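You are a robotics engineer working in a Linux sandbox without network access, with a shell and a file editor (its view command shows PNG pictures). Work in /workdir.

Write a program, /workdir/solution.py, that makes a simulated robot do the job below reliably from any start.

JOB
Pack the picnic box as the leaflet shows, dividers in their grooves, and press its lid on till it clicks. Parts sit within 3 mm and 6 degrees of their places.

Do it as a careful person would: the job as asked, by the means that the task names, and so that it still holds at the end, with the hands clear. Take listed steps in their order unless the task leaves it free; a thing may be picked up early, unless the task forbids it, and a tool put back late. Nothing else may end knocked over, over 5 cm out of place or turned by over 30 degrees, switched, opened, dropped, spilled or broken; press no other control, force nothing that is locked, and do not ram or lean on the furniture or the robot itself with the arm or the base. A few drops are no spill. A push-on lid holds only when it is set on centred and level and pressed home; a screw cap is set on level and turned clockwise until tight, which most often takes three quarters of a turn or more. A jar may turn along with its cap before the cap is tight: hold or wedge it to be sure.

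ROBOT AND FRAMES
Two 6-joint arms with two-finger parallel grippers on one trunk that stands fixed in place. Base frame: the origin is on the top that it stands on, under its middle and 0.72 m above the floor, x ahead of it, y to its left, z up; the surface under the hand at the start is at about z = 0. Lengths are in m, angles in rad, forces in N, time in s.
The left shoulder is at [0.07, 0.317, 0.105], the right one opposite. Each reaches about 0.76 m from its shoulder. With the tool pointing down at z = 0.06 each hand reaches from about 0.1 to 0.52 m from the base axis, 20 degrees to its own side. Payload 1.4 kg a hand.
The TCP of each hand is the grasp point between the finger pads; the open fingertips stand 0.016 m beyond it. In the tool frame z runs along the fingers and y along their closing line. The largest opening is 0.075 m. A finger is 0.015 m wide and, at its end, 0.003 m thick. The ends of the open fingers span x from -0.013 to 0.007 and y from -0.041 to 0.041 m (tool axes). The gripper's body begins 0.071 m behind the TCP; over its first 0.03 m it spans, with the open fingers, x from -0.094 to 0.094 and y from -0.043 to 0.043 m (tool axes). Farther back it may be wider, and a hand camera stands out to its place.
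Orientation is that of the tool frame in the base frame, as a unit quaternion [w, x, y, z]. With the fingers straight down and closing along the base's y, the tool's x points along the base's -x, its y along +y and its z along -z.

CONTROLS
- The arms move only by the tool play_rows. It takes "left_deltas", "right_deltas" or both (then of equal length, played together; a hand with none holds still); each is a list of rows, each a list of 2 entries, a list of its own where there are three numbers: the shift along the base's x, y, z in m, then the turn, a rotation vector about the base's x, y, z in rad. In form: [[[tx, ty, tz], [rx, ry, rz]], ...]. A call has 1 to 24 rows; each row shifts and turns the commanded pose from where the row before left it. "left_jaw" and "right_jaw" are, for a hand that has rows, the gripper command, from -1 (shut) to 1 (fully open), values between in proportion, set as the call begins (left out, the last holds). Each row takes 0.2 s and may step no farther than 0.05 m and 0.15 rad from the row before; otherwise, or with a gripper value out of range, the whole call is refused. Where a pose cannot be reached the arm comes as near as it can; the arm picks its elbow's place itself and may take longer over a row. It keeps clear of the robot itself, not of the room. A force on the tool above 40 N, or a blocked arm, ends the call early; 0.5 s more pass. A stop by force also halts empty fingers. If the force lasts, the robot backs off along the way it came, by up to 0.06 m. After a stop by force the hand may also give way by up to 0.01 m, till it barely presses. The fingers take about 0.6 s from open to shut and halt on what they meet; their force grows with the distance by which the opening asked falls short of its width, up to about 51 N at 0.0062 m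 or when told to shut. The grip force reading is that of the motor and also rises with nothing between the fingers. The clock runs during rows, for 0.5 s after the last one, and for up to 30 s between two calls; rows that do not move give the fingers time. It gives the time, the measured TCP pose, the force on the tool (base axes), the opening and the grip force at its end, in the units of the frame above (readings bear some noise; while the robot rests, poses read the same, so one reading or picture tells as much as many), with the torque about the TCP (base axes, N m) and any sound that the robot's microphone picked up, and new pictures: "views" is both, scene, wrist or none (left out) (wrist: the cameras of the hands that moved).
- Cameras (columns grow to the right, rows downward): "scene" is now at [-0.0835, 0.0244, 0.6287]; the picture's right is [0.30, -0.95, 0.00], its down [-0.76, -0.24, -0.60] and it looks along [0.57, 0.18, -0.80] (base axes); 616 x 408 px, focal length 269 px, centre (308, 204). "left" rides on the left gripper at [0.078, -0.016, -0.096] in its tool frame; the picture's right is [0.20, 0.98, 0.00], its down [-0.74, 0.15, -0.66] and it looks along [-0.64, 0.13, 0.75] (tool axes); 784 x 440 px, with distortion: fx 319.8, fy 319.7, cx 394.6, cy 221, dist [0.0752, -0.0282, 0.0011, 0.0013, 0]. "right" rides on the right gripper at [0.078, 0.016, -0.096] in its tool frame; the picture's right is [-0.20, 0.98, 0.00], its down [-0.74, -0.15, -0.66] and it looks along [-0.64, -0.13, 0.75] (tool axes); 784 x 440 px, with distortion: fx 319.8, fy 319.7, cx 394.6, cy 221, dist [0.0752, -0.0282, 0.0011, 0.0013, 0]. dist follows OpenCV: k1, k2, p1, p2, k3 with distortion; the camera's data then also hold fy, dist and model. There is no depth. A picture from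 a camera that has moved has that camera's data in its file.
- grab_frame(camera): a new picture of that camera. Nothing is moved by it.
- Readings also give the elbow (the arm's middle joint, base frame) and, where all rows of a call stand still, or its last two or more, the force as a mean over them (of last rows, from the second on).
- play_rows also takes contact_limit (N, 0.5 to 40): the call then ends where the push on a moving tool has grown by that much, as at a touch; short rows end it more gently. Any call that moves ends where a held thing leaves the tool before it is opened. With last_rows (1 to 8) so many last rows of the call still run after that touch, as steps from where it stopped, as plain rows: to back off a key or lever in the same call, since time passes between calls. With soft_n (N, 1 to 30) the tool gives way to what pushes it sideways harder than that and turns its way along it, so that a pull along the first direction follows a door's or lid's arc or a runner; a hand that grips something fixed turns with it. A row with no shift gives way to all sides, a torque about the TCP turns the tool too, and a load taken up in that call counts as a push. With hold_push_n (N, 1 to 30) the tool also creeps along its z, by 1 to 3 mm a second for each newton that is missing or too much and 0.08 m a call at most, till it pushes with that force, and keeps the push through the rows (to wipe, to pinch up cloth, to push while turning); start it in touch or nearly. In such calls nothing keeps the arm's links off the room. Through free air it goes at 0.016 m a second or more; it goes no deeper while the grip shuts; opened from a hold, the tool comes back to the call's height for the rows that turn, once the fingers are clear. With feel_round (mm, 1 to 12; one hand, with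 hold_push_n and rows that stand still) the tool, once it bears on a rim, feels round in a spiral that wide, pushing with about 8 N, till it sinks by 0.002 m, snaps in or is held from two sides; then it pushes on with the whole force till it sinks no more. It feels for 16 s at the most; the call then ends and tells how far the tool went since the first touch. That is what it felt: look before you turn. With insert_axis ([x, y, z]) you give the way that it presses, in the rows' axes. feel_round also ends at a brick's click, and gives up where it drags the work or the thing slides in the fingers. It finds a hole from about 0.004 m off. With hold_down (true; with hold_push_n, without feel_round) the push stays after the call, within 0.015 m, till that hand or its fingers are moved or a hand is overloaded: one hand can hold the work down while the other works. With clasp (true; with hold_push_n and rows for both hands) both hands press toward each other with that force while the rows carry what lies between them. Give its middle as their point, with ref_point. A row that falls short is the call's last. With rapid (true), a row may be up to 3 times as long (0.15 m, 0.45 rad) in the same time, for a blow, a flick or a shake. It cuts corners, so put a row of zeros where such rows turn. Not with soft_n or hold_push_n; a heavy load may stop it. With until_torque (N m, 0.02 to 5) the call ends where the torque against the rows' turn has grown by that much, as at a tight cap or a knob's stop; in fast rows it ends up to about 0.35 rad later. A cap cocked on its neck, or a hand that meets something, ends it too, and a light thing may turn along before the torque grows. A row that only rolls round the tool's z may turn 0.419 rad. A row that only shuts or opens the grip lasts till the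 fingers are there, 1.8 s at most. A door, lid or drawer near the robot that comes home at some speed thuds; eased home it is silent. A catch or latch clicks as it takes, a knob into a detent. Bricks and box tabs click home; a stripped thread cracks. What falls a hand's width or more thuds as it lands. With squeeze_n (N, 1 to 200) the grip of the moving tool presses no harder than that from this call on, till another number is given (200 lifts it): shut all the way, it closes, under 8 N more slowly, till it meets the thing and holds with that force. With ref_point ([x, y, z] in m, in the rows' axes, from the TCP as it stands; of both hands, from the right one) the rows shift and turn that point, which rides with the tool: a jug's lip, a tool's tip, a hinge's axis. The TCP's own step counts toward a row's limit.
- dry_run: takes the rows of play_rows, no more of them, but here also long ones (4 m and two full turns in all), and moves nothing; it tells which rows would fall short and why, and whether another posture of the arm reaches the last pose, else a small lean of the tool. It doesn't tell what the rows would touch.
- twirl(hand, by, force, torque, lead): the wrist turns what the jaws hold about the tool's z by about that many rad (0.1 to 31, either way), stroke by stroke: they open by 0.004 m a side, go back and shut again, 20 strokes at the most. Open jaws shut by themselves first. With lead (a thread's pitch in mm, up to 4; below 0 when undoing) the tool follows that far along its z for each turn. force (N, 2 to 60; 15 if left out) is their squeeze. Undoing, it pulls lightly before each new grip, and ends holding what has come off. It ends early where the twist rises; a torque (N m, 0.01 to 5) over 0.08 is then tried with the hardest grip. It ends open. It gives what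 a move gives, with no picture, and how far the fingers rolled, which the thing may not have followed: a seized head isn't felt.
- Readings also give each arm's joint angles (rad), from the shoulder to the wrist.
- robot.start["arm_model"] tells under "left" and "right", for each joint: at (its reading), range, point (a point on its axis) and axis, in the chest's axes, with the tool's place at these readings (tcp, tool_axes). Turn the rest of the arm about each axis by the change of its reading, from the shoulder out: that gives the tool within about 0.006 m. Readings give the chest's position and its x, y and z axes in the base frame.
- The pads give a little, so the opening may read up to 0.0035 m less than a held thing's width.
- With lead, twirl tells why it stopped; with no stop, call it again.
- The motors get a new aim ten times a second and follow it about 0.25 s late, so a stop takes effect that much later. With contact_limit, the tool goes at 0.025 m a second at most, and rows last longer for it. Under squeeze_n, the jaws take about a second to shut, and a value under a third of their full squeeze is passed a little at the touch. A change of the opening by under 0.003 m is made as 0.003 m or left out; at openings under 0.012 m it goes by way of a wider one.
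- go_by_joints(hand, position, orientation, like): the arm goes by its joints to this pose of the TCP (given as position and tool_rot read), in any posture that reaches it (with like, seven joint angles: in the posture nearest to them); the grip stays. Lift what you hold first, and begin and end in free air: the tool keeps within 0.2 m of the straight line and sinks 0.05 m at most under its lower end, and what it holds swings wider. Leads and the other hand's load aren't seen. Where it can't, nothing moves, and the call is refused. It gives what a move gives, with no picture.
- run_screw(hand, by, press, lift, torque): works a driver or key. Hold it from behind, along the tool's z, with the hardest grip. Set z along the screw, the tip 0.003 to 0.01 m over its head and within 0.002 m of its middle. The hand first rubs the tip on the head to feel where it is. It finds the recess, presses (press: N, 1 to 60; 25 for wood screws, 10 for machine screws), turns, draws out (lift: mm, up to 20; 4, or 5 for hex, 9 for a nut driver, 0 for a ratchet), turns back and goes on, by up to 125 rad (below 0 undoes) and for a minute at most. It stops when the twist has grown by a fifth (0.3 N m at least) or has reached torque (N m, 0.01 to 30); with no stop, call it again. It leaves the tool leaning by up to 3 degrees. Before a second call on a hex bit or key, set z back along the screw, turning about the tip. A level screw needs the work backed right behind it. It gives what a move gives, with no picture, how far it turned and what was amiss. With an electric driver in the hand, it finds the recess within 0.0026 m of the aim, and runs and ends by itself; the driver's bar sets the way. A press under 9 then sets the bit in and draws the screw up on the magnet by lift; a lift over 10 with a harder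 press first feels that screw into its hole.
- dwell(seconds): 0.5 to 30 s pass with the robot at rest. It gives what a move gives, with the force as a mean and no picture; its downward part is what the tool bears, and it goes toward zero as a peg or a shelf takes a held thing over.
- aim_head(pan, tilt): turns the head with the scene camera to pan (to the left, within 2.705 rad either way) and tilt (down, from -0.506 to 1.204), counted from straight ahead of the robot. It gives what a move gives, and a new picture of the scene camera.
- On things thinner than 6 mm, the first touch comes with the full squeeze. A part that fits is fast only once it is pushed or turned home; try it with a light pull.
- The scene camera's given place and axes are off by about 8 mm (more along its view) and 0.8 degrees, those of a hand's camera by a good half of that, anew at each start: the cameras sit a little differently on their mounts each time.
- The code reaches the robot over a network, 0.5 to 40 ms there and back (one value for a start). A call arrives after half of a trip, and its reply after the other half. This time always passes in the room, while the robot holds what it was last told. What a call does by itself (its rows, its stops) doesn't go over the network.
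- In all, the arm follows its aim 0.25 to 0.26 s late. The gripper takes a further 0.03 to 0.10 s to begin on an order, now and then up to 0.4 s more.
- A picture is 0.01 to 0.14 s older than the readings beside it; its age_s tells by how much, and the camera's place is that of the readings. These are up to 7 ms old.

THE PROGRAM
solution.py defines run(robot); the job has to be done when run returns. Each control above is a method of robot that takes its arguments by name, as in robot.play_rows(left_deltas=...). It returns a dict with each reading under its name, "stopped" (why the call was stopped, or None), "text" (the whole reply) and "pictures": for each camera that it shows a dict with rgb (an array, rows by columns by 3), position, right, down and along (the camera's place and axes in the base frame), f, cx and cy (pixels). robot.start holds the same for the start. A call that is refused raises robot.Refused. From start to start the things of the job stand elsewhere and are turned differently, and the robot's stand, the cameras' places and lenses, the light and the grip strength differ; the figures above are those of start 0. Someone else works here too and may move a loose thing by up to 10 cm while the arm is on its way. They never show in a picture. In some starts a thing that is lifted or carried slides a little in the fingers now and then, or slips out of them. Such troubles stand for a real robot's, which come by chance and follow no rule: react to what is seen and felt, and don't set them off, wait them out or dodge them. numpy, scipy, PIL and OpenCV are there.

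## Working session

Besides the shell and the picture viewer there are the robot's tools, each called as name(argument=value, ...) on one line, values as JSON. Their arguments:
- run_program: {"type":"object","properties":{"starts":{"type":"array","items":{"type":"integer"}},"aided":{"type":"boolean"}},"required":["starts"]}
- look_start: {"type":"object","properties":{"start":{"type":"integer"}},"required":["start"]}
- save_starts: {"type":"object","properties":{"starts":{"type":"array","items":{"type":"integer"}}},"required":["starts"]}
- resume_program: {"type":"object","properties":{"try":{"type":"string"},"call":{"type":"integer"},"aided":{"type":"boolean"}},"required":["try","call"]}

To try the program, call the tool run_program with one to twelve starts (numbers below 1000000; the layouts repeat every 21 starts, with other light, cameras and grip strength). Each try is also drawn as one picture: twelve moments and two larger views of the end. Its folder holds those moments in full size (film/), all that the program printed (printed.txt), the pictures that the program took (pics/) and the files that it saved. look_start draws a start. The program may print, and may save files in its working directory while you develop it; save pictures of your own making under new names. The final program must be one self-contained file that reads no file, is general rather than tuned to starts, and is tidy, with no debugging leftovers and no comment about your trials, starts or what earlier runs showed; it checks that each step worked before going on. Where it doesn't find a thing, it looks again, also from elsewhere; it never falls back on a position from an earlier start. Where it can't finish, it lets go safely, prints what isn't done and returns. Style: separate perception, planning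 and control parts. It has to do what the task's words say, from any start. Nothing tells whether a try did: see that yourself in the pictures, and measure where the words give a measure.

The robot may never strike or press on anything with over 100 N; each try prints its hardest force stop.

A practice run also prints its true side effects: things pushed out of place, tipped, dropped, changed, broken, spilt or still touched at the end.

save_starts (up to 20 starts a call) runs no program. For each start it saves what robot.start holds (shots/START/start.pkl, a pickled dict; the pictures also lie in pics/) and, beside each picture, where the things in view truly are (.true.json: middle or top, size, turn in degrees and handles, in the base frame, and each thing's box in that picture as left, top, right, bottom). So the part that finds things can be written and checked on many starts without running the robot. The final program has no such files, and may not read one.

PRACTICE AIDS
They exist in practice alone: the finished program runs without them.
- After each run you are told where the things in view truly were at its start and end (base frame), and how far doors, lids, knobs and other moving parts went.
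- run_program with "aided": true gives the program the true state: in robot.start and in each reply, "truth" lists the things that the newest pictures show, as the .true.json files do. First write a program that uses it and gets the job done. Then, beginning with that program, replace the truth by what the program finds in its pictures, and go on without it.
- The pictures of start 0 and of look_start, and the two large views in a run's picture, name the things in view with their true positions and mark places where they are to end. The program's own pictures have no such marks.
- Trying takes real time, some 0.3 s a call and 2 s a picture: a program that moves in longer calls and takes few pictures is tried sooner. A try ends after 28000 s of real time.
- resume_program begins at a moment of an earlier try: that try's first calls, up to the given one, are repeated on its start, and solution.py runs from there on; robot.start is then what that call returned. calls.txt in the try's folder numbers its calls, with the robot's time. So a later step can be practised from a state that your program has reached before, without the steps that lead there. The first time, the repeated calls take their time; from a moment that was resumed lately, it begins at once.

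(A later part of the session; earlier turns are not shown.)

```bash
cd /workdir && sed -n 361,664p src/d_scene.py
```

```text
        return eye[:3, 3] + rays * ((height - eye[2, 3]) / rays[:, 2:].clip(max=-1e-3))

    def _blobs(self, mask, height, least):
        """The patches of a mask, each as a sample of its points on a level plane and its area there."""
        count, labels, stats, _ = cv2.connectedComponentsWithStats(mask.astype("u1"))
        for label in range(1, count):
            x, y, width, rows, size = stats[label]
            if size >= least:
                pixels = np.argwhere(labels[y:y + rows, x:x + width] == label)[::size // 1500 + 1, ::-1] + (x, y)
                points = self._on_level(pixels, height)
                depth = carry(inverse(self.camera.pose), points)[:, 2].mean()
                yield points, size * (depth / self.picture.focal[0]) ** 2

    def _balance(self, name):
        """Set the camera's white balance from the bare mat; tells whether it changed."""
        grid = np.stack(np.meshgrid(np.arange(-0.38, 0.39, 0.01), np.arange(-0.13, 0.14, 0.01), [0.006]), -1)
        points = carry(inverse(self.camera.pose) @ self.mat.pose, grid.reshape(-1, 3))
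        points = points[self.picture.shows(self.picture.pixels(points))]
        points = points[~hidden(points, self._others(self.mat), 8 * MM)]
        pixels = self.picture.pixels(points)[None]
        bare = probe(self.picture.paint("mat"), pixels)[0] > 0.2 if len(points) else np.zeros(0, bool)
        if bare.sum() < 120:
            return False
        gain = MAT_COLOUR / np.median(probe(self.picture.raw, pixels)[0][bare], axis=0)
        changed = abs(gain / self.gains[name] - 1).max() > 0.05
        self.gains[name] = (gain + self.gains[name]) / 2 if self.close and not changed else gain
        return changed

    # ---- following known things -------------------------------------------------------

    def _accept(self, match, slopes, pose, middle, radius):
        """Fuse a match, allowing for small faults of the shape and the lens."""
        blur = 0.12 * MM + 0.15 * norm((pose @ shift(*middle))[:3, 3]) / self.picture.focal[0]
        change = adjoint(shift(*middle))
        floor = change @ np.diag(np.repeat([blur, blur / radius], 3) ** 2) @ change.T
        soften = np.linalg.inv(np.eye(6) + match.information @ floor)
        self.belief.update(slopes, soften @ match.information, soften @ match.pull)

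    def _calibrate(self):
        """Learn from the fingers how a hand's camera sits on its mount."""
        hand = self.camera.parent
        if hand is None or hand.width < 20 * MM or np.trace(self.belief.cov[self.camera.slot, self.camera.slot]) < 1e-6:
            return
        pose, slopes, covariance = self._relation(hand)
        match = fit(self.picture, hand.solids, pose, covariance, self._others(hand), rounds=7)
        self.fits.append(("fingers", match))  #DEV
        if match and match.count > 120 and match.support > 0.8:
            self._accept(match, slopes, pose, np.zeros(3), 0.05)

    def _regain(self):
        """If the mat is out of place in a hand's picture, see whether the arm stands higher or lower than believed."""
        hand, others, belief = self.camera.parent, self._others(self.mat), self.belief
        match = hand and self._track(self.mat, others)
        if not match or match.count < 60 or match.support > 0.55:
            return
        best, plain, cov = (0.75, belief.mean.copy(), belief.cov.copy()), belief.mean.copy(), belief.cov
        belief.fade(hand.play, np.ones(6), np.diag((np.array([0.5, 1.5, 1.5, 1.5, 0.5, 0.5]) * DEG) ** 2))
        for droop in (0, -1.5, 1.5, -3, 3):
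            belief.mean[hand.play] = plain[hand.play] + droop * DEG * np.array([0, 1, 1, 1, 0, 0])
            match = self._track(self.mat, others)
            if match and match.count > 60 and match.support > best[0]:
                best = match.support, belief.mean.copy(), cov
        _, belief.mean, belief.cov = best
        self.fits.append(("REGAIN %.2f" % best[0], match))  #DEV

    def _track(self, thing, others, slack=np.zeros(6)):
        """Fit a thing near where it is believed to be, allowing it to have strayed by a slack."""
        pose, _, covariance = self._relation(thing)
        covariance = covariance + doubt(thing.kind, thing.base, slack)
        outline = Outline(self.picture, thing.solids, pose, others)
        if len(outline) < 16:
            return None
        moves = outline.slopes(pose)
        reach = 3 * np.sqrt(((moves @ covariance) * moves).sum(1)).max()
        starts = [None]
        if reach > 6 and thing.kind is not MAT:
            starts = [slide_onto(self.picture, thing.solids, pose, others, min(reach, 70))[0]]
        if thing.kind in DIVIDERS and slack.any():
            starts += [pose @ shift(k * slack[0]) for k in (-2, -1, 1, 2)]
        if thing.kind.mark.blends and slack.any():
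            starts += [pose @ shift(x * MM, y * MM) for x, y in ((0, 0), (2, 0), (-2, 0), (0, 2), (0, -2))]
        if thing is self.box and self.close:    # its rims have several edges side by side
            starts += [pose @ shift(x * MM, y * MM) for x, y in ((0, 0), (3, 0), (-3, 0), (0, 3), (0, -3))]
        best, puff = None, 4 if thing.kind in CAKES and isinstance(thing.parent, Hand) else 0.25
        for match in filter(None, (fit(self.picture, thing.solids, pose, covariance, others, s, puff=puff) for s in starts)):
            if best is None or match.support > best.support + 0.015:
                best = match
            if best.support > 0.965:
                break
        return best

    def _slacks(self, thing):
        """The ways in which a thing may have strayed unnoticed, each with the support below which it is tried."""
        if thing is self.box:
            return [(spread(np.array([k, k, 0.3]), np.array([0.3, 0.3, 1.5 + k / 4])), 0.88) for k in (3, 22)]
        if isinstance(thing.parent, Hand):
            return [(spread(np.array([k / 2, 0.3, k]), np.array([0.5, 6, 0.5])) * in_sight(thing.kind), 0.8) for k in (3, 7)]
        flat, at_stake = np.array([1, 1, 0.05, 0.03, 0.03, 1]), thing is self.focus
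        if thing.parent is self.box and thing.kind.small:
            return [(flat * spread(3, 6), 0.7), (spread(4, 10), 0.5 * at_stake)]
        if thing is self.mat or (thing.kind in DIVIDERS and thing.parent is self.box):
            return [(spread(3, 6), 0.7 * at_stake)]
        level, bound = flat if thing.kind in DIVIDERS else 1, 0.75 if thing.kind.small else 0.88
        return [(level * spread(3, 6), bound), (level * spread(9, 14), bound * at_stake)]

    def _follow(self, thing):
        kind = thing.kind
        distance = norm(thing.middle - self.camera.pose[:3, 3])
        if (thing.packed and kind.small) or (thing.sure and not self.close) or (self.close and distance > 0.26 + 2 * kind.radius):
            return
        others, strayed = self._others(thing), np.zeros(6)
        match = self._track(thing, others)
        steady = thing.parent is not None and kind is not LID
        for slack, bound in self._slacks(thing):
            if match and match.support < bound and match.count > 24 and self.close:
                wider, gain = self._track(thing, others, slack), (1.5 if steady else 1.1) / np.sqrt(match.count)
                if wider and wider.support > max(0.65, match.support + gain) and wider.count > 0.7 * match.count:
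                    match, strayed = wider, slack
                    self.fits.append(("WIDE", None))  #DEV
        self.fits.append((kind.name, match))  #DEV
        if match and match.support > (0.35 if kind is MAT and not self.close else 0.45 if isinstance(thing.parent, Hand) else 0.55):
            thing.loosen(strayed + spread(0.08, 0.2) * kind.small)
            pose, slopes, _ = self._relation(thing)
            self._accept(match, slopes, pose, kind.middle, kind.radius)
            thing.seen, thing.sure = self.count, thing.sure or self.close
        elif match and match.count > (45 if steady else 30) and match.support < 0.3 and not thing.packed:
            thing.missed = self.count

    def _weigh_ends(self, thing):
        """What the picture says for a toppled thing being the other way round."""
        kind, pose = thing.kind, self._relation(thing)[0]
        if kind is OMELETTE:
            return swirl_score(self.picture, pose @ kind.flip) - swirl_score(self.picture, pose)
        loose, others = doubt(kind, np.eye(4), spread(1.5, 8)), self._others(thing)
        believed, turned = (fit(self.picture, kind.solids, way, loose, others) for way in (pose, pose @ kind.flip))
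        slope = np.clip(thing.pose[2, 2], -0.15, 0.15) * (kind in CAKES)    # a cake's narrower top lies lower
        return slope + (turned.snugness - believed.snugness if believed and turned else 0)

    # ---- finding things ---------------------------------------------------------------

    def _enter(self, thing, pose, sigma, parent=None):
        """Enter a newly found thing; where it lies on its level is known only as seen from the camera."""
        thing.put(pose, np.r_[0.3, 0.3, sigma[2:]], parent)
        sighting = np.linalg.inv(doubt(thing.kind, pose, np.r_[sigma[:2], np.ones(4)]))
        self.belief.update(self._relation(thing)[1], sighting, np.zeros(6))

    def _find_mat(self):
        """The mat is the cool rectangle on the warm table that bears the box; its y axis points ahead."""
        cell, (_, saturation, value) = 0.005, self.picture.hsv
        span = np.arange(-200, 201) * cell
        grid = np.stack(np.meshgrid(span, span, [MAT.height]), -1)[:, :, 0]
        pixels = self.picture.pixels(carry(inverse(self.camera.pose), grid))
        coolness = probe((1 - saturation / 0.35).clip(0, 1) * (value > 0.25), pixels) * self.picture.shows(pixels)
        yellow = probe(self.picture.paint("yellow"), pixels) * self.picture.shows(pixels)
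        length, width = np.round(2 * MAT.half / cell).astype(int)
        best = 0.25, None
        for yaw in range(-180, 0, 3):
            spin = cv2.getRotationMatrix2D((200, 200), yaw, 1)
            plan, box = (cv2.warpAffine(image.astype("f4"), spin, image.shape) for image in (coolness, yellow))
            band, ends = cv2.blur(plan, (length, 5)), cv2.blur(plan, (5, width))
            sides = np.maximum(*(np.roll(band, k * (width // 2 + 3), 0) for k in (-1, 1)))
            ends = np.maximum(*(np.roll(ends, k * (length // 2 + 3), 1) for k in (-1, 1)))
            borne = cv2.dilate(cv2.blur(box, (30, 22)), np.ones((width // 3, length // 2)))
            score = (cv2.blur(plan, (length, width)) - 0.7 * sides - 0.3 * ends) * (borne / 0.6).clip(0, 1)
            row, column = np.unravel_index(score.argmax(), score.shape)
            if score.max() > best[0]:
                best = score.max(), turn(2, yaw * DEG) @ shift(span[column], span[row])
        print(best[0]) if PRINT else 0  #DEV
        if best[1] is not None:
            self._enter(self.mat, best[1], spread(np.array([20, 20, 0.1]), np.array([0.01, 0.01, 3])))

    def on_mat(self, point):
        """How far a point lies inside the mat's edge, seen from above."""
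        return (MAT.half - abs(carry(inverse(self.mat.pose), np.atleast_2d(point))[:, :2])).min(1)

    def level(self, point):
        return MAT.height * np.clip(0.5 + self.on_mat(point)[0] / 0.03, 0, 1)

    def in_box(self, point):
        return self.box.known and (abs(carry(inverse(self.box.pose), point[None])[0, :2]) < BOX.half).all()

    def _rest(self, kind, lean, yaw, point):
        """The pose, and the doubt about it, of a thing at rest with its middle over a point."""
        inside, boxed = self.on_mat(point)[0], kind is not BOX and self.in_box(point)
        astride = abs(inside) < (kind.radius + 10 * MM if kind.small else 25 * MM)
        level = RACK_FLOOR if kind in DIVIDERS and not boxed else self.level(point)
        level += boxed * (BOX.height - 4 * MM if kind is LID else FLOOR)
        pose = resting(kind, turn(2, yaw) @ turn(1, lean * DEG), (point[0], point[1], level))
        tilt = 12 if lean or boxed or (astride and kind.small) else 3 if astride or kind.small else 0.3
        return pose, spread(np.array([10, 10, 10 if boxed else 3 if astride else 0.5]), np.array([tilt, tilt, 12]))

    def _candidates(self, kind, wanted):
        """Points over which lies a patch of a kind's topmost paint that nothing else accounts for."""
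        mark, size = kind.mark, np.sort(kind.mark.high - kind.mark.low)
        view = inverse(self.camera.pose)
        screen = [(LEAFLET.solids[0], view @ self.leaflet.pose)]
        if not self.close and kind is ROLL:     # the arms are black and white too
            screen += self._limbs()
        owners = [(solid, view @ other.pose) for other in self.things
                  if not other.lost and other not in wanted and any(s.paint == mark.paint for s in other.solids)
                  and not (kind is LID and self.close and self.in_box(other.middle))
                  for solid in other.solids if solid.paint != "clear"]
        mask = self.picture.paint(mark.paint) > 0.5
        for points, area in self._blobs(mask, mark.centre[2] + 4 * MM, 40 if self.close else 3):
            point, seen = points.mean(0), carry(view, points)
            u, v, _ = carry(inverse(self.mat.pose), point[None])[0]
            if (0.08 < area / (size[1] * size[2]) < 3 and abs(u) < 0.6 and -0.4 < v < 0.3
                    and 0.06 < min(norm(point - hand.linkage.base) for hand in self.hands.values()) < 0.85
                    and norm(point[:2]) > 65 * MM
                    and not (self.cloth.known and norm((point - self.cloth.middle)[:2]) < 0.055)
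                    and (not self.close or norm(seen.mean(0)) < 0.3 + kind.radius)
                    and hidden(seen, screen, 3 * MM).mean() < 0.5 and hidden(2 * seen, owners, 2 * MM).mean() < 0.6):
                yield point

    def _recognise(self, kind, point, others):
        """Try a kind over a point in each of its ways of resting; gives the best (merit, pose, sigma, match)."""
        view, eye = inverse(self.camera.pose), self.camera.pose[:3, 3]
        reach = np.clip(kind.radius * self.picture.focal[0] / norm(carry(view, point[None])[0]) / 2, 3, 30)
        trials, found = [], []
        for lean in (0, *kind.topples):
            step = 15 if not kind.small else 30 if self.close else 45
            yaws = range(-90, 90, step) if not kind.is_round else range(0, 360, step) if lean else [0]
            for yaw in yaws:
                pose, sigma = self._rest(kind, lean, heading(self.mat.pose) + yaw * DEG, point)
                mark = carry(pose, kind.mark.centre[None])[0]
                pose[:3, 3] += eye + (point - eye) * (mark[2] - eye[2]) / (point[2] - eye[2]) - mark
                slid, score = slide_onto(self.picture, kind.solids, view @ pose, others, reach)
                trials.append((score + 0.1 * (lean == 0), pose, sigma, slid))
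        for score, pose, sigma, slid in sorted(trials, key=lambda trial: -trial[0])[:4 if self.close else 2]:
            if kind in DIVIDERS and self.close and abs(slid[:3, 1] @ slid[:3, 3]) < 0.25 * norm(slid[:3, 3]):
                break   # seen end on, its ends are too easily mistaken
            slopes = adjoint(inverse(pose)) @ self.camera.slopes()
            covariance = doubt(kind, pose, sigma) + slopes @ self.belief.cov @ slopes.T
            match = fit(self.picture, kind.solids, view @ pose, covariance, others, slid) if score > 0.15 else None
            if match and match.count > 20 and match.contrast > 0.3:
                found.append((match.support + match.contrast + 0.05 * (pose[2, 2] > 0.9), pose, sigma, match))
        return max(found, key=lambda entry: entry[0], default=(0,))

    def _worth_a_try(self, point, wanted):
        """A patch is examined if it lies where a wanted thing should be, or could be in the hand's way."""
        if not self.close and any(kind is wanted[0].kind and norm((p - point)[:2]) < 0.03 for kind, p in self.phantoms):
            return False
        if any(t.known and norm((t.middle - point)[:2]) < 25 * MM + t.kind.radius / 3 for t in wanted):
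            return True
        lost = [t for t in wanted if t.lost]
        if self.box in lost:
            return True
        if self.focus in lost:
            return self.close or self.focus.parent is self.box or not self.in_box(point)
        handy = not self.close or norm((self.camera.parent.pose[:3, 3] - point)[:2]) < 0.12
        return bool(lost) and handy and not self.in_box(point)

    def _search(self, wanted):
        """Look for things of one kind that are unknown, gone from their place or not yet seen from close by."""
        kind, others = wanted[0].kind, self._others(*wanted)
        points = [point for point in self._candidates(kind, wanted) if self._worth_a_try(point, wanted)]
        if kind.mark.blends and self.close and self.focus in wanted and self.focus.parent is self.box:
            points += [self.focus.middle + (x, y, 0) for x, y in itertools.product((0, -0.02, 0.02), repeat=2)]
        if self.close and self.focus in wanted and not self.focus.lost:
            points.append(carry(self.focus.pose, kind.mark.centre[None])[0])
        found = [self._recognise(kind, point, others) for point in points]
        if not self.close:
            self.hints.setdefault(kind, []).extend(points)
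        taken = [t.middle for t in self.parts if t.kind is kind and not t.lost and t not in wanted]
        for merit, pose, sigma, match in sorted((f for f in found if f[0] > 1.0), key=lambda entry: -entry[0]):
            middle = (self.camera.pose @ match.pose @ shift(*kind.middle))[:3, 3]
            there = [t for t in wanted if t.known and norm(t.middle - middle) < 15 * MM + kind.radius]
            lost = [t for t in wanted if t.lost]
            thing = min(there or lost, key=lambda t: norm(t.middle - middle) if t.known else 0.12, default=None)
            if thing and all(norm(middle - other) > min(kind.half) for other in taken):
                self.fits.append((kind.name + " found %.2f" % merit, match))  #DEV
                self._enter(thing, pose, sigma, self.box if kind is not BOX and self.in_box(middle) else None)
                self._accept(match, self._relation(thing)[1], inverse(self.camera.pose) @ pose, kind.middle, kind.radius)
                thing.seen, thing.missed, thing.reversal = self.count, -1, 0.0
                thing.sure = self.close and (thing is self.focus and match.support > 0.92 if kind in DIVIDERS else match.support > 0.75)
                wanted.remove(thing)
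                taken.append(middle)

    def _note_searched(self):
        points = carry(inverse(self.camera.pose) @ self.mat.pose, AROUND_MAT)
        shown = self.picture.shows(self.picture.pixels(points), 25) & (points[:, 2] > 0)
        shown &= ~hidden(points, self._others() + ([] if self.close else self._limbs()), 10 * MM)
        self.unsearched[shown] *= np.where(norm(points[shown]) < 0.28, 0.1, 1) if self.close else 0.65

    def _find_surroundings(self):
        """The leaflet leans behind the mat, and a cloth may lie near it."""
        behind, sigma = self.mat.pose @ shift(y=0.18) @ turn(0, -30 * DEG), spread(np.array([15, 15, 1]), 1)
        match = fit(self.picture, LEAFLET.solids, inverse(self.camera.pose) @ behind, doubt(LEAFLET, behind, sigma), [])
        self.fits.append(("leaflet", match))  #DEV
        self.leaflet.put(self.camera.pose @ match.pose if match and match.support > 0.5 else behind, sigma, self.mat)
        patches = [(area, points.mean(0)) for points, area in self._blobs(self.picture.paint("teal") > 0.5, 0.025, 60)
                   if self.on_mat(points.mean(0))[0] > -0.3]
        if patches:
            self.cloth.put(shift(*max(patches, key=lambda patch: patch[0])[1][:2]), spread(5, 1), self.mat)

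    def _find_rack(self):
        """The rack lies under the two dividers while they stand side by side."""
        long, short = self.parts[:2]
        if long.known and short.known and not (long.parent or short.parent) and norm(long.middle - short.middle) < 0.06:
            x, y, _ = (long.middle + short.middle) / 2
            self.rack.put(shift(x, y, MAT.height) @ turn(2, heading(long.pose)), spread(1, 1), self.mat)
            self.rack.sure = long.sure and short.sure
```

```bash
cd /workdir && cat src/b_parts.py && cat src/c_image.py
```

```text
# ======================================================================================
# Catalogue: the robot's build, the parts, and the plan on the leaflet
# ======================================================================================

# Hue in degrees, saturation (below 0 for cool hues) and value, as (none, full, full, none) bounds.
PAINTS = {
    "mat": (None, (-0.6, -0.45, 0.2, 0.33), (0.15, 0.25, 0.85, 1.0)),
    "paper": (None, (-0.3, -0.2, 0.25, 0.38), (0.4, 0.55, 2, 3)),
    "rice": (None, (-0.3, -0.2, 0.36, 0.5), (0.3, 0.45, 2, 3)),
    "grey": (None, (-0.6, -0.4, 0.5, 1.0), (-1, 0, 0.33, 0.48)),
    "dark": (None, None, (-1, 0, 0.2, 0.32)),
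    "yellow": ((31, 37, 58, 66), (0.5, 0.68, 2, 3), (0.12, 0.22, 2, 3)),
    "rim": ((25, 33, 60, 75), (0.12, 0.5, 2, 3), (0.2, 0.32, 2, 3)),
    "orange": ((12, 18, 29, 34), (0.62, 0.76, 2, 3), (0.15, 0.28, 2, 3)),
    "red": ((-20, -10, 12, 19), (0.5, 0.64, 2, 3), (0.1, 0.2, 2, 3)),
    "pink": ((-30, -15, 14, 23), (0.15, 0.25, 0.56, 0.68), (0.14, 0.28, 2, 3)),
    "lime": ((55, 63, 90, 105), (0.25, 0.38, 0.8, 0.95), (0.1, 0.2, 2, 3)),
    "green": ((58, 68, 125, 140), (0.35, 0.52, 2, 3), (0.06, 0.12, 0.65, 0.85)),
    "teal": ((140, 150, 180, 190), (-3, -2, -0.45, -0.3), (0.08, 0.15, 0.7, 0.9)),
    "blue": ((180, 195, 235, 250), (-3, -2, -0.28, -0.15), (0.05, 0.1, 0.55, 0.7)),
}
SHADES = {"rice": 1, "dark": -1, "grey": -1, "blue": -1}    # paints that are lighter or darker than what lies round them
MAT_COLOUR = np.array([150.0, 160.0, 160.0])


class Solid:
    """A convex piece, stacked from rounded rectangles (z, half x, half y, corner[, x, y]) in mm.

    With a wall it is hollow and open at the top. Its faces across y mirror their background, and so
    show no outline, when they are seen at a sine below its gloss. One that blends has the box's own paint.
    """

    def __init__(self, paint, layers, wall=0.0, at=(0, 0), capped=False, gloss=0.0, blends=False):
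        self.paint, self.wall, self.capped, self.gloss, self.blends = paint, wall * MM, capped, gloss, blends
        self.layers = np.array([(*row, *at)[:6] for row in layers], float) * MM
        angle = np.concatenate([np.linspace(k, k + 1, 9) for k in range(4)]) * np.pi / 2
        side = np.repeat([(1, 1), (-1, 1), (-1, -1), (1, -1)], 9, axis=0)
        ring = np.c_[np.cos(angle), np.sin(angle)]
        points = np.vstack([np.c_[side * (hx - r, hy - r) + ring * r + (x, y), np.full(36, z)]
                            for z, hx, hy, r, x, y in self.layers])
        hull = ConvexHull(points)
        self.points = points[hull.vertices]
        self.planes = np.unique(hull.equations.round(6), axis=0)
        self.low, self.high = points.min(0), points.max(0)
        self.centre, self.radius = (self.low + self.high) / 2, norm(self.high - self.low) / 2
        face, corner = np.nonzero(hull.neighbors > np.arange(len(hull.neighbors))[:, None])
        edges = points[hull.simplices[face[:, None], (corner[:, None] + (1, 2)) % 3]]
        sides = hull.equations[np.c_[face, hull.neighbors[face, corner]], :3]
        twist = (np.cross(sides[:, 0], sides[:, 1]) * (edges[:, 1] - edges[:, 0])).sum(1)
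        sides[twist < 0] = sides[twist < 0, ::-1]
        self.edges, self.sides = edges[abs(twist) > 1e-8], sides[abs(twist) > 1e-8]
        z, hx, hy, r = layers[-1][:4]
        inset = wall - max(self.high[0] / MM - hx, 0)
        self.mouth = Solid(paint, [(z - k, hx - inset, hy - inset, r - inset) for k in (0.5, 0.4)]) if wall else None

    def warped(self, warp):
        """A copy for the eye, deformed by an affine map."""
        other, back = copy.copy(self), inverse(warp)
        other.points, other.edges = carry(warp, self.points), carry(warp, self.edges)
        other.sides, other.planes = self.sides @ back[:3, :3], self.planes @ back
        other.mouth = self.mouth and self.mouth.warped(warp)
        return other

    def distance(self, points):
        """Signed distance of points from the surface."""
        z = points[..., 2]
        hx, hy, r, x, y = (np.interp(z, self.layers[:, 0], c) for c in self.layers.T[1:])
        side = _corner_distance(abs(points[..., 0] - x) - hx + r, abs(points[..., 1] - y) - hy + r) - r
        if self.wall:
            side = abs(side + self.wall / 2) - self.wall / 2
        return _corner_distance(side, np.maximum(z - self.high[2], self.low[2] - z))

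    def blocks(self, eye, points, margin):
        """Which sight lines from the eye to the points pass through this piece."""
        room = margin - self.planes[:, :3] @ eye - self.planes[:, 3]
        rate = (points - eye) @ self.planes[:, :3].T
        with np.errstate(divide="ignore", invalid="ignore"):
            reach = room / rate
        enter = np.where(rate < 0, reach, 0).max(1)
        hit = enter < np.where(rate > 0, reach, 1).min(1).clip(max=1)
        if self.wall:
            entry = eye + (points - eye) * enter[:, None]
            hit &= self.distance(entry) < 2 * margin + 0.5 * MM
        return hit


def _corner_distance(a, b):
    return np.hypot(a.clip(0), b.clip(0)) + np.maximum(a, b).clip(max=0)


def block(paint, hx, hy, low, high, corner=0.0, edge=0.0, **more):
    """A box or cylinder whose top and bottom edges are rounded by edge."""
    arc = [(edge * (1 - np.cos(a)), edge * (1 - np.sin(a))) for a in np.linspace(0, np.pi / 2, 4 if edge else 1)]
    rows = [(low + up, cut) for up, cut in arc] + [(high - up, cut) for up, cut in arc[::-1]]
    return Solid(paint, [(z, hx - cut, hy - cut, max(corner - cut, 0)) for z, cut in rows], **more)


def lathe(paint, profile, **more):
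    return Solid(paint, [(z, r, r, r) for z, r in profile], **more)


@dataclass(eq=False)
class Kind:
    """A sort of thing. Its origin is the middle of its foot; a flat one is held across its y axis."""
    name: str
    solids: list
    is_round: bool = False
    topples: tuple = ()     # angles about its y axis at which it can also rest
    bites: tuple = ()       # heights in mm at which the pads may take it, the best first
    squeeze: float = 0.0    # grip force in N; soft food has none set, and is held by a slight dent

    def __post_init__(self):
        self.points = np.vstack([s.points for s in self.solids])
        self.half = self.points.max(0)[:2]
        self.height = self.points[:, 2].max()
        self.middle = np.array([0, 0, self.height / 2])
        self.radius = norm(self.points - self.middle).max()
        self.flip = shift(*self.middle) @ turn(1, np.pi) @ shift(*-self.middle)
        self.small = self.radius < 35 * MM
        self.mark = max(self.solids, key=lambda s: (s.paint in PAINTS, s.high[2]))    # the piece it is spotted by


def divider(name, paint, half):
    layers = [(0, half, 1.4, 0), (21.2, half, 1.4, 0), (34, half - 11.9, 1.4, 0)]
    return Kind(name, [Solid(paint, layers, gloss=0.4)], bites=(22, 26), squeeze=40)


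def cup(name, paint):
    flutes, floor = lathe("clear", [(0, 17), (23, 22.4)], wall=4), lathe("floor", [(0.5, 16), (1.5, 16)])
    return Kind(name, [lathe(paint, [(0, 18), (22.7, 23.3)], wall=1.1), flutes, floor], True, bites=(14, 18), squeeze=4)


def cake(name, paint):
    profile = [(0, 12.5), (1, 13.4), (5, 14.3), (12, 14.9), (20, 14.6), (25, 14), (28, 12.6), (30, 10.2), (31, 4)]
    return Kind(name, [lathe(paint, profile)], True, (90,), (17, 22, 24, 25.5))


def lid_rim():
    """Four bars, each the hull of the skirt that goes over the box and the flange that rests on it."""
    section = [(0, 0, 1.5), (6, 0, 5.6), (8.2, 0, 5.6), (9, 1.2, 5.6)]
    bars = []
    for side in (-1, 1):
        bars.append(Solid("rim", [(z, 96.7, (b - a) / 2, 0, 0, side * (72.7 - (a + b) / 2)) for z, a, b in section]))
        bars.append(Solid("rim", [(z, (b - a) / 2, 70.9, 0, side * (98.9 - (a + b) / 2), 0) for z, a, b in section]))
    return bars


# Pieces painted "plain" or "floor" hide what lies behind them but are not fitted; "clear" ones are only obstacles.
MAT = Kind("mat", [block("mat", 400, 150, 0, 6)])
LEAFLET = Kind("leaflet", [block("paper", 209, 1, 0, 297)])
RACK = Kind("rack", [block("plain", 102, 42, 0, 12)])
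CLOTH = Kind("cloth", [block("clear", 65, 65, 0, 45, 65, 20)], True)
RIBS = [(89.6, 19, 2.4, 4.5), (-89.6, 19, 2.4, 4.5), (16, 12.2, 4.5, 2.8), (16, -63.5, 4.5, 2.5)]
BOX = Kind("box", [block("yellow", 95, 69, 0, 26, 5, 1, wall=3), block("floor", 91, 65, 1, 4)]
           + [block("clear", hx, hy, 3, 25, at=(x, y)) for x, y, hx, hy in RIBS])
LID = Kind("lid", [block("yellow", 25, 8, 30.8, 49, 3.2, 3.2), *lid_rim(), block("clear", 96, 70, 9, 31)],
           bites=(40, 43, 45.5), squeeze=45)
LONG_DIVIDER, SHORT_DIVIDER = divider("long divider", "green", 91.5), divider("short divider", "orange", 41)
ROLL = Kind("roll", [block("dark", 17.9, 17.9, 0, 30, 17.9, 0.4, capped=True), lathe("rice", [(29.9, 16.9), (30, 16.9)])],
            True, (90,), (17, 21, 23, 25))
BLUE_CUP, RED_CUP = cup("blue cup", "blue"), cup("red cup", "red")
PINK_CAKE, GREEN_CAKE = cake("pink cake", "pink"), cake("green cake", "lime")
OMELETTE = Kind("omelette", [block("yellow", 9.55, 21.1, 0, 29, 5, 4.8, blends=True)], False, (90,), (16, 20, 23))
BOTTLE = Kind("bottle", [lathe("dark", [(0, 9.2), (1.1, 10.3), (26, 10.3), (28, 8)]),
                         lathe("red", [(28, 6.9), (38, 6.9), (39, 6)])], True, (90,), (18, 22), 10)
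TRUNK = [block("clear", 55, 55, 0, 50, 55), block("clear", 28, 28, 0, 600, 28)]
FOOT = [block("clear", 64, 64, 0, 150, 64), block("clear", 45, 105, 0, 15)]
COUNTER = block("clear", 1200, 300, 0, 210, at=(0, 660))    # the kitchen units behind the table, in the mat's frame
FLOOR, CUP_FLOOR = 4 * MM, 4 * MM
LID_HOLLOW = np.array([93, 67]) * MM
DIVIDERS, CAKES = (LONG_DIVIDER, SHORT_DIVIDER), (PINK_CAKE, GREEN_CAKE)
RACK_FLOOR = 9 * MM
AROUND_MAT = np.mgrid[-0.45:0.46:0.03, -0.3:0.19:0.03, 0.02:0.03].reshape(3, -1).T     # where parts are looked for

# The leaflet, in its order: (part, place along and across the box in mm, turn in degrees).
PLAN = [(LONG_DIVIDER, 0, 19, 0), (SHORT_DIVIDER, 16, -24.5, 90),
        (ROLL, -63, 43.5, 0), (ROLL, -21, 43.5, 0), (ROLL, 21, 43.5, 0), (ROLL, 63, 43.5, 0),
        (BLUE_CUP, -64, -25, 0), (RED_CUP, -13, -25, 0), (PINK_CAKE, -64, -25, 0), (GREEN_CAKE, -13, -25, 0),
        (OMELETTE, 32.3, -25, 0), (OMELETTE, 54.2, -25, 0), (BOTTLE, 79, -25, 0)]

# A finger's section along the tool's z, in mm: (z, back x, front x, inner y, outer y).
FINGER = np.array([(-62, -92, 7, 3.2, 24), (-47, -64, 7, 3.3, 23), (-32.4, -48, 5.7, 2.1, 16.9),
                   (-11.5, -29, 5.7, 0.7, 8), (2, -16.5, 5.7, -0.1, 5.5), (15.8, -3.2, 5.7, -0.1, 2.8)])
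PALM = block("plain", 50, 46, -95, -62, at=(-45, 0))
LIMBS = [(1, block("plain", 33, 33, -50, 200, 33)), (1, block("plain", 50, 50, 170, 310, 50)),       # (link, piece)
         (2, block("plain", 50, 50, -50, 290, 50)), (3, block("plain", 60, 60, -110, 50, 60)),
         (5, block("plain", 90, 50, -110, 0, 20, at=(-70, 0)))]
OPEN = 75 * MM
BITE = np.array([-1.3, 0, 10.5]) * MM   # the spot on the pads that is brought to a part


def finger_solids(width):
    solids = []
    for side in (-1, 1):
        rows = [(z, (front - back) / 2, (outer - inner) / 2, 0, (front + back) / 2,
                 side * (outer + inner + width / MM) / 2) for z, back, front, inner, outer in FINGER]
        solids += [Solid("grey" if low[0] > -40 else "plain", (low, high)) for low, high in zip(rows, rows[1:])]
    return solids + [PALM]


HANDS = ("left", "right")
DOWN = frame(np.diag([-1.0, 1.0, -1.0]))


class Linkage:
    """The kinematics of one arm; all methods also take stacks of poses or joint angles."""

    AXES = (2, 1, 1, 1, 0, 2)
    LOW = np.array([-2.5, -1.535, 0.45, -1.535, -1.535, -2.059])
    HIGH = np.array([2.5, 2.059, 3.054, 1.535, 1.535, 2.059])
    SHOULDER, UPPER, FORE, BEND, WRIST = (0.02, 0, 0.105), 0.264, 0.2522, 0.24, 0.074
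    SPAN = 0.504
    TOOL = DOWN @ shift(0.0446, 0, 0.166)

    def __init__(self, model):
        self.base = np.r_[model["point"][0][:2], 0.0]

    def links(self, joints):
        angles = np.moveaxis(joints - (0, 0, self.BEND, np.pi - self.BEND, 0, 0), -1, 0)
        offsets = (self.base, self.SHOULDER, (0, 0, self.UPPER), (0, 0, self.FORE), (0, 0, -self.WRIST), (0, 0, 0))
        moves = [shift(*offset) @ turn(axis, angle) for offset, axis, angle in zip(offsets, self.AXES, angles)]
        return list(itertools.accumulate(moves, np.matmul))

    def tool(self, joints):
        return self.links(joints)[-1] @ self.TOOL

    def _planar(self, pose):
        """The arm's swing, the wrist's pose and pitch in the arm's plane, and the forearm's end from the shoulder."""
        wrist = pose @ inverse(self.TOOL)
        x, y, z = np.moveaxis(wrist[..., :3, 3] - self.base, -1, 0)
        swing = np.arctan2(y, x)
        rest = turn(2, -swing) @ wrist
        pitch = np.arctan2(rest[..., 0, 2], rest[..., 2, 2])
        out = np.hypot(x, y) + self.WRIST * np.sin(pitch) - self.SHOULDER[0]
        return swing, rest, pitch, out, z + self.WRIST * np.cos(pitch) - self.SHOULDER[2]

    def overreach(self, pose):
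        """The level shift that brings a pose near enough for the elbow to stay bent."""
        swing, _, _, out, up = self._planar(pose)
        excess = (out - np.sqrt((self.SPAN ** 2 - up ** 2).clip(0))).clip(0)
        return -excess[..., None] * np.stack([np.cos(swing), np.sin(swing), 0 * swing], -1)

    def joints(self, pose):
        swing, rest, pitch, out, up = self._planar(pose)
        cosine = (out ** 2 + up ** 2 - self.UPPER ** 2 - self.FORE ** 2) / (2 * self.UPPER * self.FORE)
        bend = np.arccos(np.clip(cosine, -1, 1))
        lean = np.arctan2(out, up) - np.arctan2(self.FORE * np.sin(bend), self.UPPER + self.FORE * np.cos(bend))
        elbow = bend + self.BEND
        return np.stack([swing, lean, elbow, np.pi + pitch - lean - elbow, -np.arcsin(rest[..., 1, 2].clip(-1, 1)),
                         np.arctan2(rest[..., 1, 0], rest[..., 1, 1])], -1)

    def slack(self, pose):
        """The least distance of a joint from its limit at this pose; below 0 when out of reach."""
        joints = self.joints(pose)
        return np.minimum(joints - self.LOW, self.HIGH - joints).min(-1)


# ======================================================================================
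# Perception: pictures and outlines
# ======================================================================================

class Picture:
    """A white-balanced picture with its lens."""

    def __init__(self, data, gain):
        self.raw = data["rgb"]
        self.rgb = self.raw.astype("f4") * gain.astype("f4")
        self.focal = np.array([data["f"], data.get("fy", data["f"])])
        self.centre = np.array([data["cx"], data["cy"]])
        self.dist = np.array(data.get("dist", np.zeros(5)), float)
        self.size = np.array(self.raw.shape[1::-1])
        smooth = cv2.GaussianBlur(self.rgb, (3, 3), 0.6) / 255
        hue, saturation, value = cv2.split(cv2.cvtColor(smooth, cv2.COLOR_RGB2HSV))
        hue[hue > 300] -= 360
        saturation[hue > 140] *= -1
        self.hsv = hue, saturation, value
        self.field = 1.15 * (self.rays(np.array([(0, 0), self.size]))[:, :2] ** 2).sum(1).max()
        self._paints = {}

    def paint(self, name):
        """How well each pixel matches the paint, from 0 to 1."""
        if name not in self._paints:
            match = np.ones(self.raw.shape[:2], "f4")
            for channel, bounds in zip(self.hsv, PAINTS[name]):
                if bounds:
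                    a, b, c, d = bounds
                    match *= np.minimum((channel - a) / (b - a), (d - channel) / (d - c)).clip(0, 1)
            self._paints[name] = match
        return self._paints[name]

    def pixels(self, points):
        """Pixels of points given in the camera's frame."""
        xy = points[..., :2] / points[..., 2:].clip(1e-4)
        x, y = xy[..., 0], xy[..., 1]
        k1, k2, p1, p2, k3 = self.dist
        r2 = np.minimum(x * x + y * y, self.field)
        tangential = np.stack([2 * p1 * x * y + p2 * (r2 + 2 * x * x), p1 * (r2 + 2 * y * y) + 2 * p2 * x * y], -1)
        radial = 1 + r2 * (k1 + r2 * (k2 + r2 * k3))
        return (xy * radial[..., None] + tangential * (r2 < self.field)[..., None]) * self.focal + self.centre

    def rays(self, pixels):
        flat = ((pixels - self.centre) / self.focal).reshape(-1, 1, 2).astype(float)
        xy = cv2.undistortPoints(flat, np.eye(3), self.dist).reshape(-1, 2)
        return np.c_[xy, np.ones(len(xy))]

    def shows(self, pixels, border=4):
        return ((pixels > border) & (pixels < self.size - 1 - border)).all(-1)


def probe(image, pixels):
    pixels = pixels.astype("f4")
    return cv2.remap(image, pixels[..., 0], pixels[..., 1], cv2.INTER_LINEAR, borderMode=cv2.BORDER_REPLICATE)


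def silhouette(picture, solid, pose, spacing, near=0.02):
    """Points on a piece's outline (camera frame) and their outward normals in the picture."""
    sight = solid.edges.mean(1) + pose[:3, 3] @ pose[:3, :3]
    gloss = solid.gloss * (norm(pose[:3, 3]) < 0.35)
    seen = (solid.sides @ sight[:, :, None])[..., 0] < -gloss * norm(sight)[:, None] * abs(solid.sides[..., 1])
    ends = carry(pose, solid.edges[seen[:, 0] != seen[:, 1]])
    flipped = seen[seen[:, 0] != seen[:, 1], 1]
    ends[flipped] = ends[flipped, ::-1]
    ends = ends[ends[..., 2].max(1) > near]
    if not len(ends):
        return np.zeros((0, 3)), np.zeros((0, 2))
    way = ends[:, ::-1] - ends
    ends = ends + way * ((near - ends[..., 2:]).clip(0) / way[..., 2:].clip(1e-9))
    flat = ends[..., :2] / ends[..., 2:]
    length = norm(flat[:, 1] - flat[:, 0]) * picture.focal[0]
    spacing = np.clip(length.sum() / 40, 1, spacing)
    order = np.argsort(np.arctan2(*(flat.mean(1) - flat.mean((0, 1))).T))
    marks = np.r_[0, np.cumsum(np.maximum(length[order] / spacing, 4 * (gloss > 0)))]
    along = np.arange(0.5, marks[-1])
    i = np.searchsorted(marks, along, "right") - 1
    a, b = ends[order[i], 0], ends[order[i], 1]
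    t = ((along - marks[i]) / (marks[i + 1] - marks[i]))[:, None]
    t = t / b[:, 2:] / ((1 - t) / a[:, 2:] + t / b[:, 2:])
    points = a + (b - a) * t
    pixels = picture.pixels(points)
    tangent = picture.pixels(points + (b - a) * 1e-3) - pixels
    normals = tangent[:, ::-1] * (-1, 1) / norm(tangent)[:, None].clip(1e-12)
    keep = picture.shows(pixels)
    return points[keep], normals[keep]


def contour(picture, solid, pose, spacing):
    """A piece's outline with its normals and shades; a wall seen from outside shows the lit inner edge of its rim."""
    def facing(points):
        local = carry(inverse(pose), points)
        excess = abs(local[:, :2]) - (solid.high[:2] - solid.high[:2].min())
        out = np.sign(local[:, :2]) * (excess / solid.high[:2].min()).clip(0) ** (1 if solid.layers[0, 3] > 0.01 else 9)
        return -((out / norm(out)[:, None]) @ pose[:3, :2].T * points).sum(1) / norm(points), local[:, 2]

    points, normals = silhouette(picture, solid, pose, spacing)
    if not solid.wall or norm(pose[:3, 3]) > 0.35:
        return points, normals, np.full(len(points), SHADES.get(solid.paint, 0))
    sine, height = facing(points)
    keep = (height > 3 * MM) | (sine > 0.45)
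    rim, inward = silhouette(picture, solid.mouth, pose, spacing)
    sharp = facing(rim)[0] > 0
    return (np.vstack([points[keep], rim[sharp]]), np.vstack([normals[keep], -inward[sharp]]),
            np.repeat([SHADES.get(solid.paint, 0), 1], [keep.sum(), sharp.sum()]))


def hidden(points, others, margin):
    """Which points (camera frame) lie behind one of the (solid, pose) pairs."""
    covered = np.zeros(len(points), bool)
    if not others or not len(points):
        return covered
    poses = np.array([pose for _, pose in others])
    centres = carry(poses, np.array([solid.centre for solid, _ in others])[:, None])
    share = ((centres * points).sum(-1) / (points * points).sum(1)).clip(0, 1)
    near = norm(points * share[..., None] - centres) < np.array([[solid.radius + margin] for solid, _ in others])
    for i in np.flatnonzero(near.any(1)):
        back = inverse(poses[i])
        covered[near[i]] |= others[i][0].blocks(back[:3, 3], carry(back, points[near[i]]), margin)
    return covered


class Outline:
    """The visible outline of a thing in a picture, as points fixed to the thing."""

    def __init__(self, picture, solids, pose, others, spacing=4.0):
        self.picture, self.blends = picture, solids[0].blends
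        found = []
        for solid in (s for s in solids if s.paint in PAINTS):
            points, normals, shades = contour(picture, solid, pose, spacing)
            beside = points + np.c_[normals, np.zeros(len(points))] * points[:, 2:] * 2 / picture.focal[0]
            mates = [(s, pose) for s in solids if s is not solid and s.paint != "clear"]
            alike = [(s, p) for s, p in mates if s.paint in (solid.paint, "plain")]
            alike += [(s, p) for s, p in others if solid.paint == "dark" and s.paint in ("grey", "plain")]
            keep = ~hidden(points, mates, -0.3 * MM) & ~hidden(beside * 3, alike, 0.0)
            keep &= ~hidden(points * (1 - 4 * MM / norm(points))[:, None], others, 0.8 * MM)
            if solid.capped:
                keep &= carry(inverse(pose), points)[:, 2] < solid.high[2] - 1.5 * MM
            found.append((points[keep], normals[keep], shades[keep, None], np.full(keep.sum(), solid.paint)))
        points, self.normals, self.shades, self.paints = (np.concatenate(c) for c in zip(*found))
        self.points = carry(inverse(pose), points)
        self.pixels = picture.pixels(points)

    def __len__(self):
        return len(self.points)

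    def paint_at(self, pixels):
        """The match of each point's own paint at pixels shaped (points, any, 2)."""
        match = np.zeros(pixels.shape[:2], "f4")
        for name in set(self.paints):
            rows = self.paints == name
            match[rows] = probe(self.picture.paint(name), pixels[rows])
        return match

    def contrast(self, offsets, gap):
        """How well the outline parts its paint from the rest when moved by each offset."""
        pixels, across = self.pixels[:, None] + offsets, self.normals[:, None] * gap
        inside, outside = self.paint_at(pixels - across), self.paint_at(pixels + across)
        if self.blends:
            step = probe(self.picture.rgb, pixels - across) - probe(self.picture.rgb, pixels + across)
            outside *= 1 - 0.6 * inside * (norm(step) / 20).clip(0, 1)
        return (inside - outside).mean(0)

    def slopes(self, pose):
        """How far each point moves outward, in pixels, per twist of the thing."""
        moves = np.concatenate([np.broadcast_to(np.eye(3)[:, None], (3, len(self), 3)),
                                np.cross(np.eye(3)[:, None], self.points)])
        moved = self.picture.pixels(carry(pose, self.points + 1e-5 * moves))
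        return ((moved - self.picture.pixels(carry(pose, self.points))) * self.normals).sum(-1).T / 1e-5

    def edges(self, reach):
        """The likeliest edge within reach pixels of each point: its pixel and its strength."""
        limit = np.ceil(reach.max()) + 2
        steps = np.arange(-limit, limit + 0.1, 0.5)
        lines = self.pixels[:, None] + self.normals[:, None] * steps[:, None]
        sideways = self.normals[:, None, ::-1] * (1, -1)
        colour = sum(probe(self.picture.rgb, lines + sideways * k) for k in (-1, 0, 1)) / 3
        match = self.paint_at(lines)
        change = colour[:, 2:] - colour[:, :-2]
        jump = norm(change)
        middle, steps = jump[:, 3:-3], steps[4:-4]
        peak = (middle >= jump[:, 2:-4]) & (middle > jump[:, 4:-2]) & self.picture.shows(lines[:, 4:-4], 2)
        light = np.log(colour.sum(-1) + 30)
        shade = (self.shades * (light[:, 2:-6] - light[:, 6:-2]) - 0.03).clip(0, 0.35)
        paint = np.maximum(match[:, :-8], match[:, 2:-6]) * (1 - np.where(self.shades, 1, 0.75) * match[:, 8:])
        unpainted = 0.18 * (reach[:, None] < 5)
        strength = peak * np.maximum(np.maximum(paint, shade), unpainted) * (middle / 14).clip(0, 1)
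        best = (strength * (1 - 0.7 * (steps / reach[:, None]) ** 2).clip(0)).argmax(1)
        rows, window = np.arange(len(self)), np.arange(-3, 4)
        near = change[rows[:, None], best[:, None] + 3 + window]
        weight = (near * near[:, 3:4]).sum(-1)
        weight = (weight - 0.4 * weight[:, 3:4]).clip(0) + 1e-9
        offset = steps[best] + 0.5 * (weight * window).sum(1) / weight.sum(1)
        return self.pixels + self.normals * offset[:, None], strength[rows, best] * (abs(steps[best]) < reach)


@dataclass
class Match:
    """A thing's pose in the camera's frame, and what the edges alone say of its twist."""
    pose: np.ndarray
    information: np.ndarray
    pull: np.ndarray
    support: float      # share of the outline that lies on an edge
    snugness: float     # the same, counting each point less the farther it is from the edge
    contrast: float     # share of it that parts the thing's paint from the rest
    count: int


def slide_onto(picture, solids, pose, others, reach):
    """Move a pose across the picture to where its outline fits best; gives (pose, contrast)."""
    outline = Outline(picture, solids, pose, others, spacing=8.0)
    if len(outline) < 8:
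        return pose, 0.0
    offset = np.zeros(2)
    for pitch in (max(reach / 8, 1.0), max(reach / 24, 0.5)):
        span = np.arange(-reach, reach + 0.01, pitch)
        offsets = np.stack(np.meshgrid(span, span), -1).reshape(-1, 2)
        scores = outline.contrast(offset + offsets, max(1.2, 0.7 * pitch))
        best = np.argmax(scores * (1 - 0.1 * (norm(offsets) / reach) ** 2))
        offset, reach = offset + offsets[best], pitch
    middle = carry(pose, outline.points).mean(0)
    ray = picture.rays(picture.pixels(middle) + offset)[0]
    return shift(*(ray * norm(middle) / norm(ray) - middle)) @ pose, scores[best]


def fit(picture, solids, expected, covariance, others, start=None, rounds=6, puff=0.25):
    """Fit an outline to the edges in a picture, given a Gaussian belief about its pose; it may swell by some pixels."""
    pose = expected if start is None else start
    prior = np.zeros((7, 7))
    prior[:6, :6], prior[6, 6] = np.linalg.inv(covariance + 1e-12 * np.eye(6)), 1 / puff ** 2
    widest, swell, match = 60.0 if start is None else 10.0, 0.0, None
    for _ in range(rounds):
        outline = Outline(picture, solids, pose, others)
        if len(outline) < 8:
            return None
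        slopes = outline.slopes(pose)
        reach = (3 * np.sqrt(((slopes @ covariance) * slopes).sum(1)) + 1.5).clip(2.5, widest)
        edges, strength = outline.edges(reach)
        slopes = np.c_[slopes, np.ones(len(outline))]
        for scale in np.geomspace(reach.mean() / 2, max(reach.mean() / 8, 0.35), 5):
            miss = ((edges - picture.pixels(carry(pose, outline.points))) * outline.normals).sum(1) - swell
            weight = strength / (1 + (miss / scale) ** 2 / 2) ** 2 / (0.3 + scale) ** 2
            information, pull = slopes.T @ (slopes * weight[:, None]), slopes.T @ (weight * miss)
            away = np.r_[twist_of(inverse(expected) @ pose), swell]
            step = np.linalg.solve(information + prior, pull - prior @ away)
            pose, swell = pose @ twisted(step[:6]), swell + step[6]
        pull += information @ away
        share = information[:6, 6] / (information[6, 6] + prior[6, 6])
        match = Match(pose, information[:6, :6] - np.outer(share, information[6, :6]), pull[:6] - share * pull[6],
                      np.mean((strength > 0.1) & (abs(miss) < 1.0)), np.mean((strength > 0.1) / (1 + (miss / 0.4) ** 2)),
                      outline.contrast(np.zeros((1, 2)), 1.5)[0], len(outline))
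        match.dbg = outline, edges, strength, miss, swell  #DEV
        if reach.max() <= 2.5 and abs(slopes @ step).max() < 0.15:
            break
        widest = max(2.5, min(widest, reach.max()) / 2.2)
    return match


def swirl_score(picture, pose):
    """How well the line on an omelette's visible face follows a spiral that ends at the slice's top."""
    angle = np.linspace(0, 14, 240)
    radius, face = (2 + angle) * MM, -np.sign(pose[:3, 0] @ pose[:3, 3]) * OMELETTE.half[0]
    spirals = [np.stack([face + 0 * angle, hand * radius * np.cos(angle) + y, 0.665 * radius * np.sin(angle) + z], -1)
               for hand in (-1, 1) for y in np.linspace(-1.5, 1.5, 7) * MM for z in np.linspace(-0.8, 0.8, 5) * MM]
    light = picture.rgb.sum(-1) + 30
    line = (1 - light / cv2.GaussianBlur(light, (0, 0), 2)).clip(-0.08, 0.08)
    return (probe(line, picture.pixels(carry(pose, np.array(spirals) + OMELETTE.middle))) @ radius).max() / radius.sum() / 0.08
```

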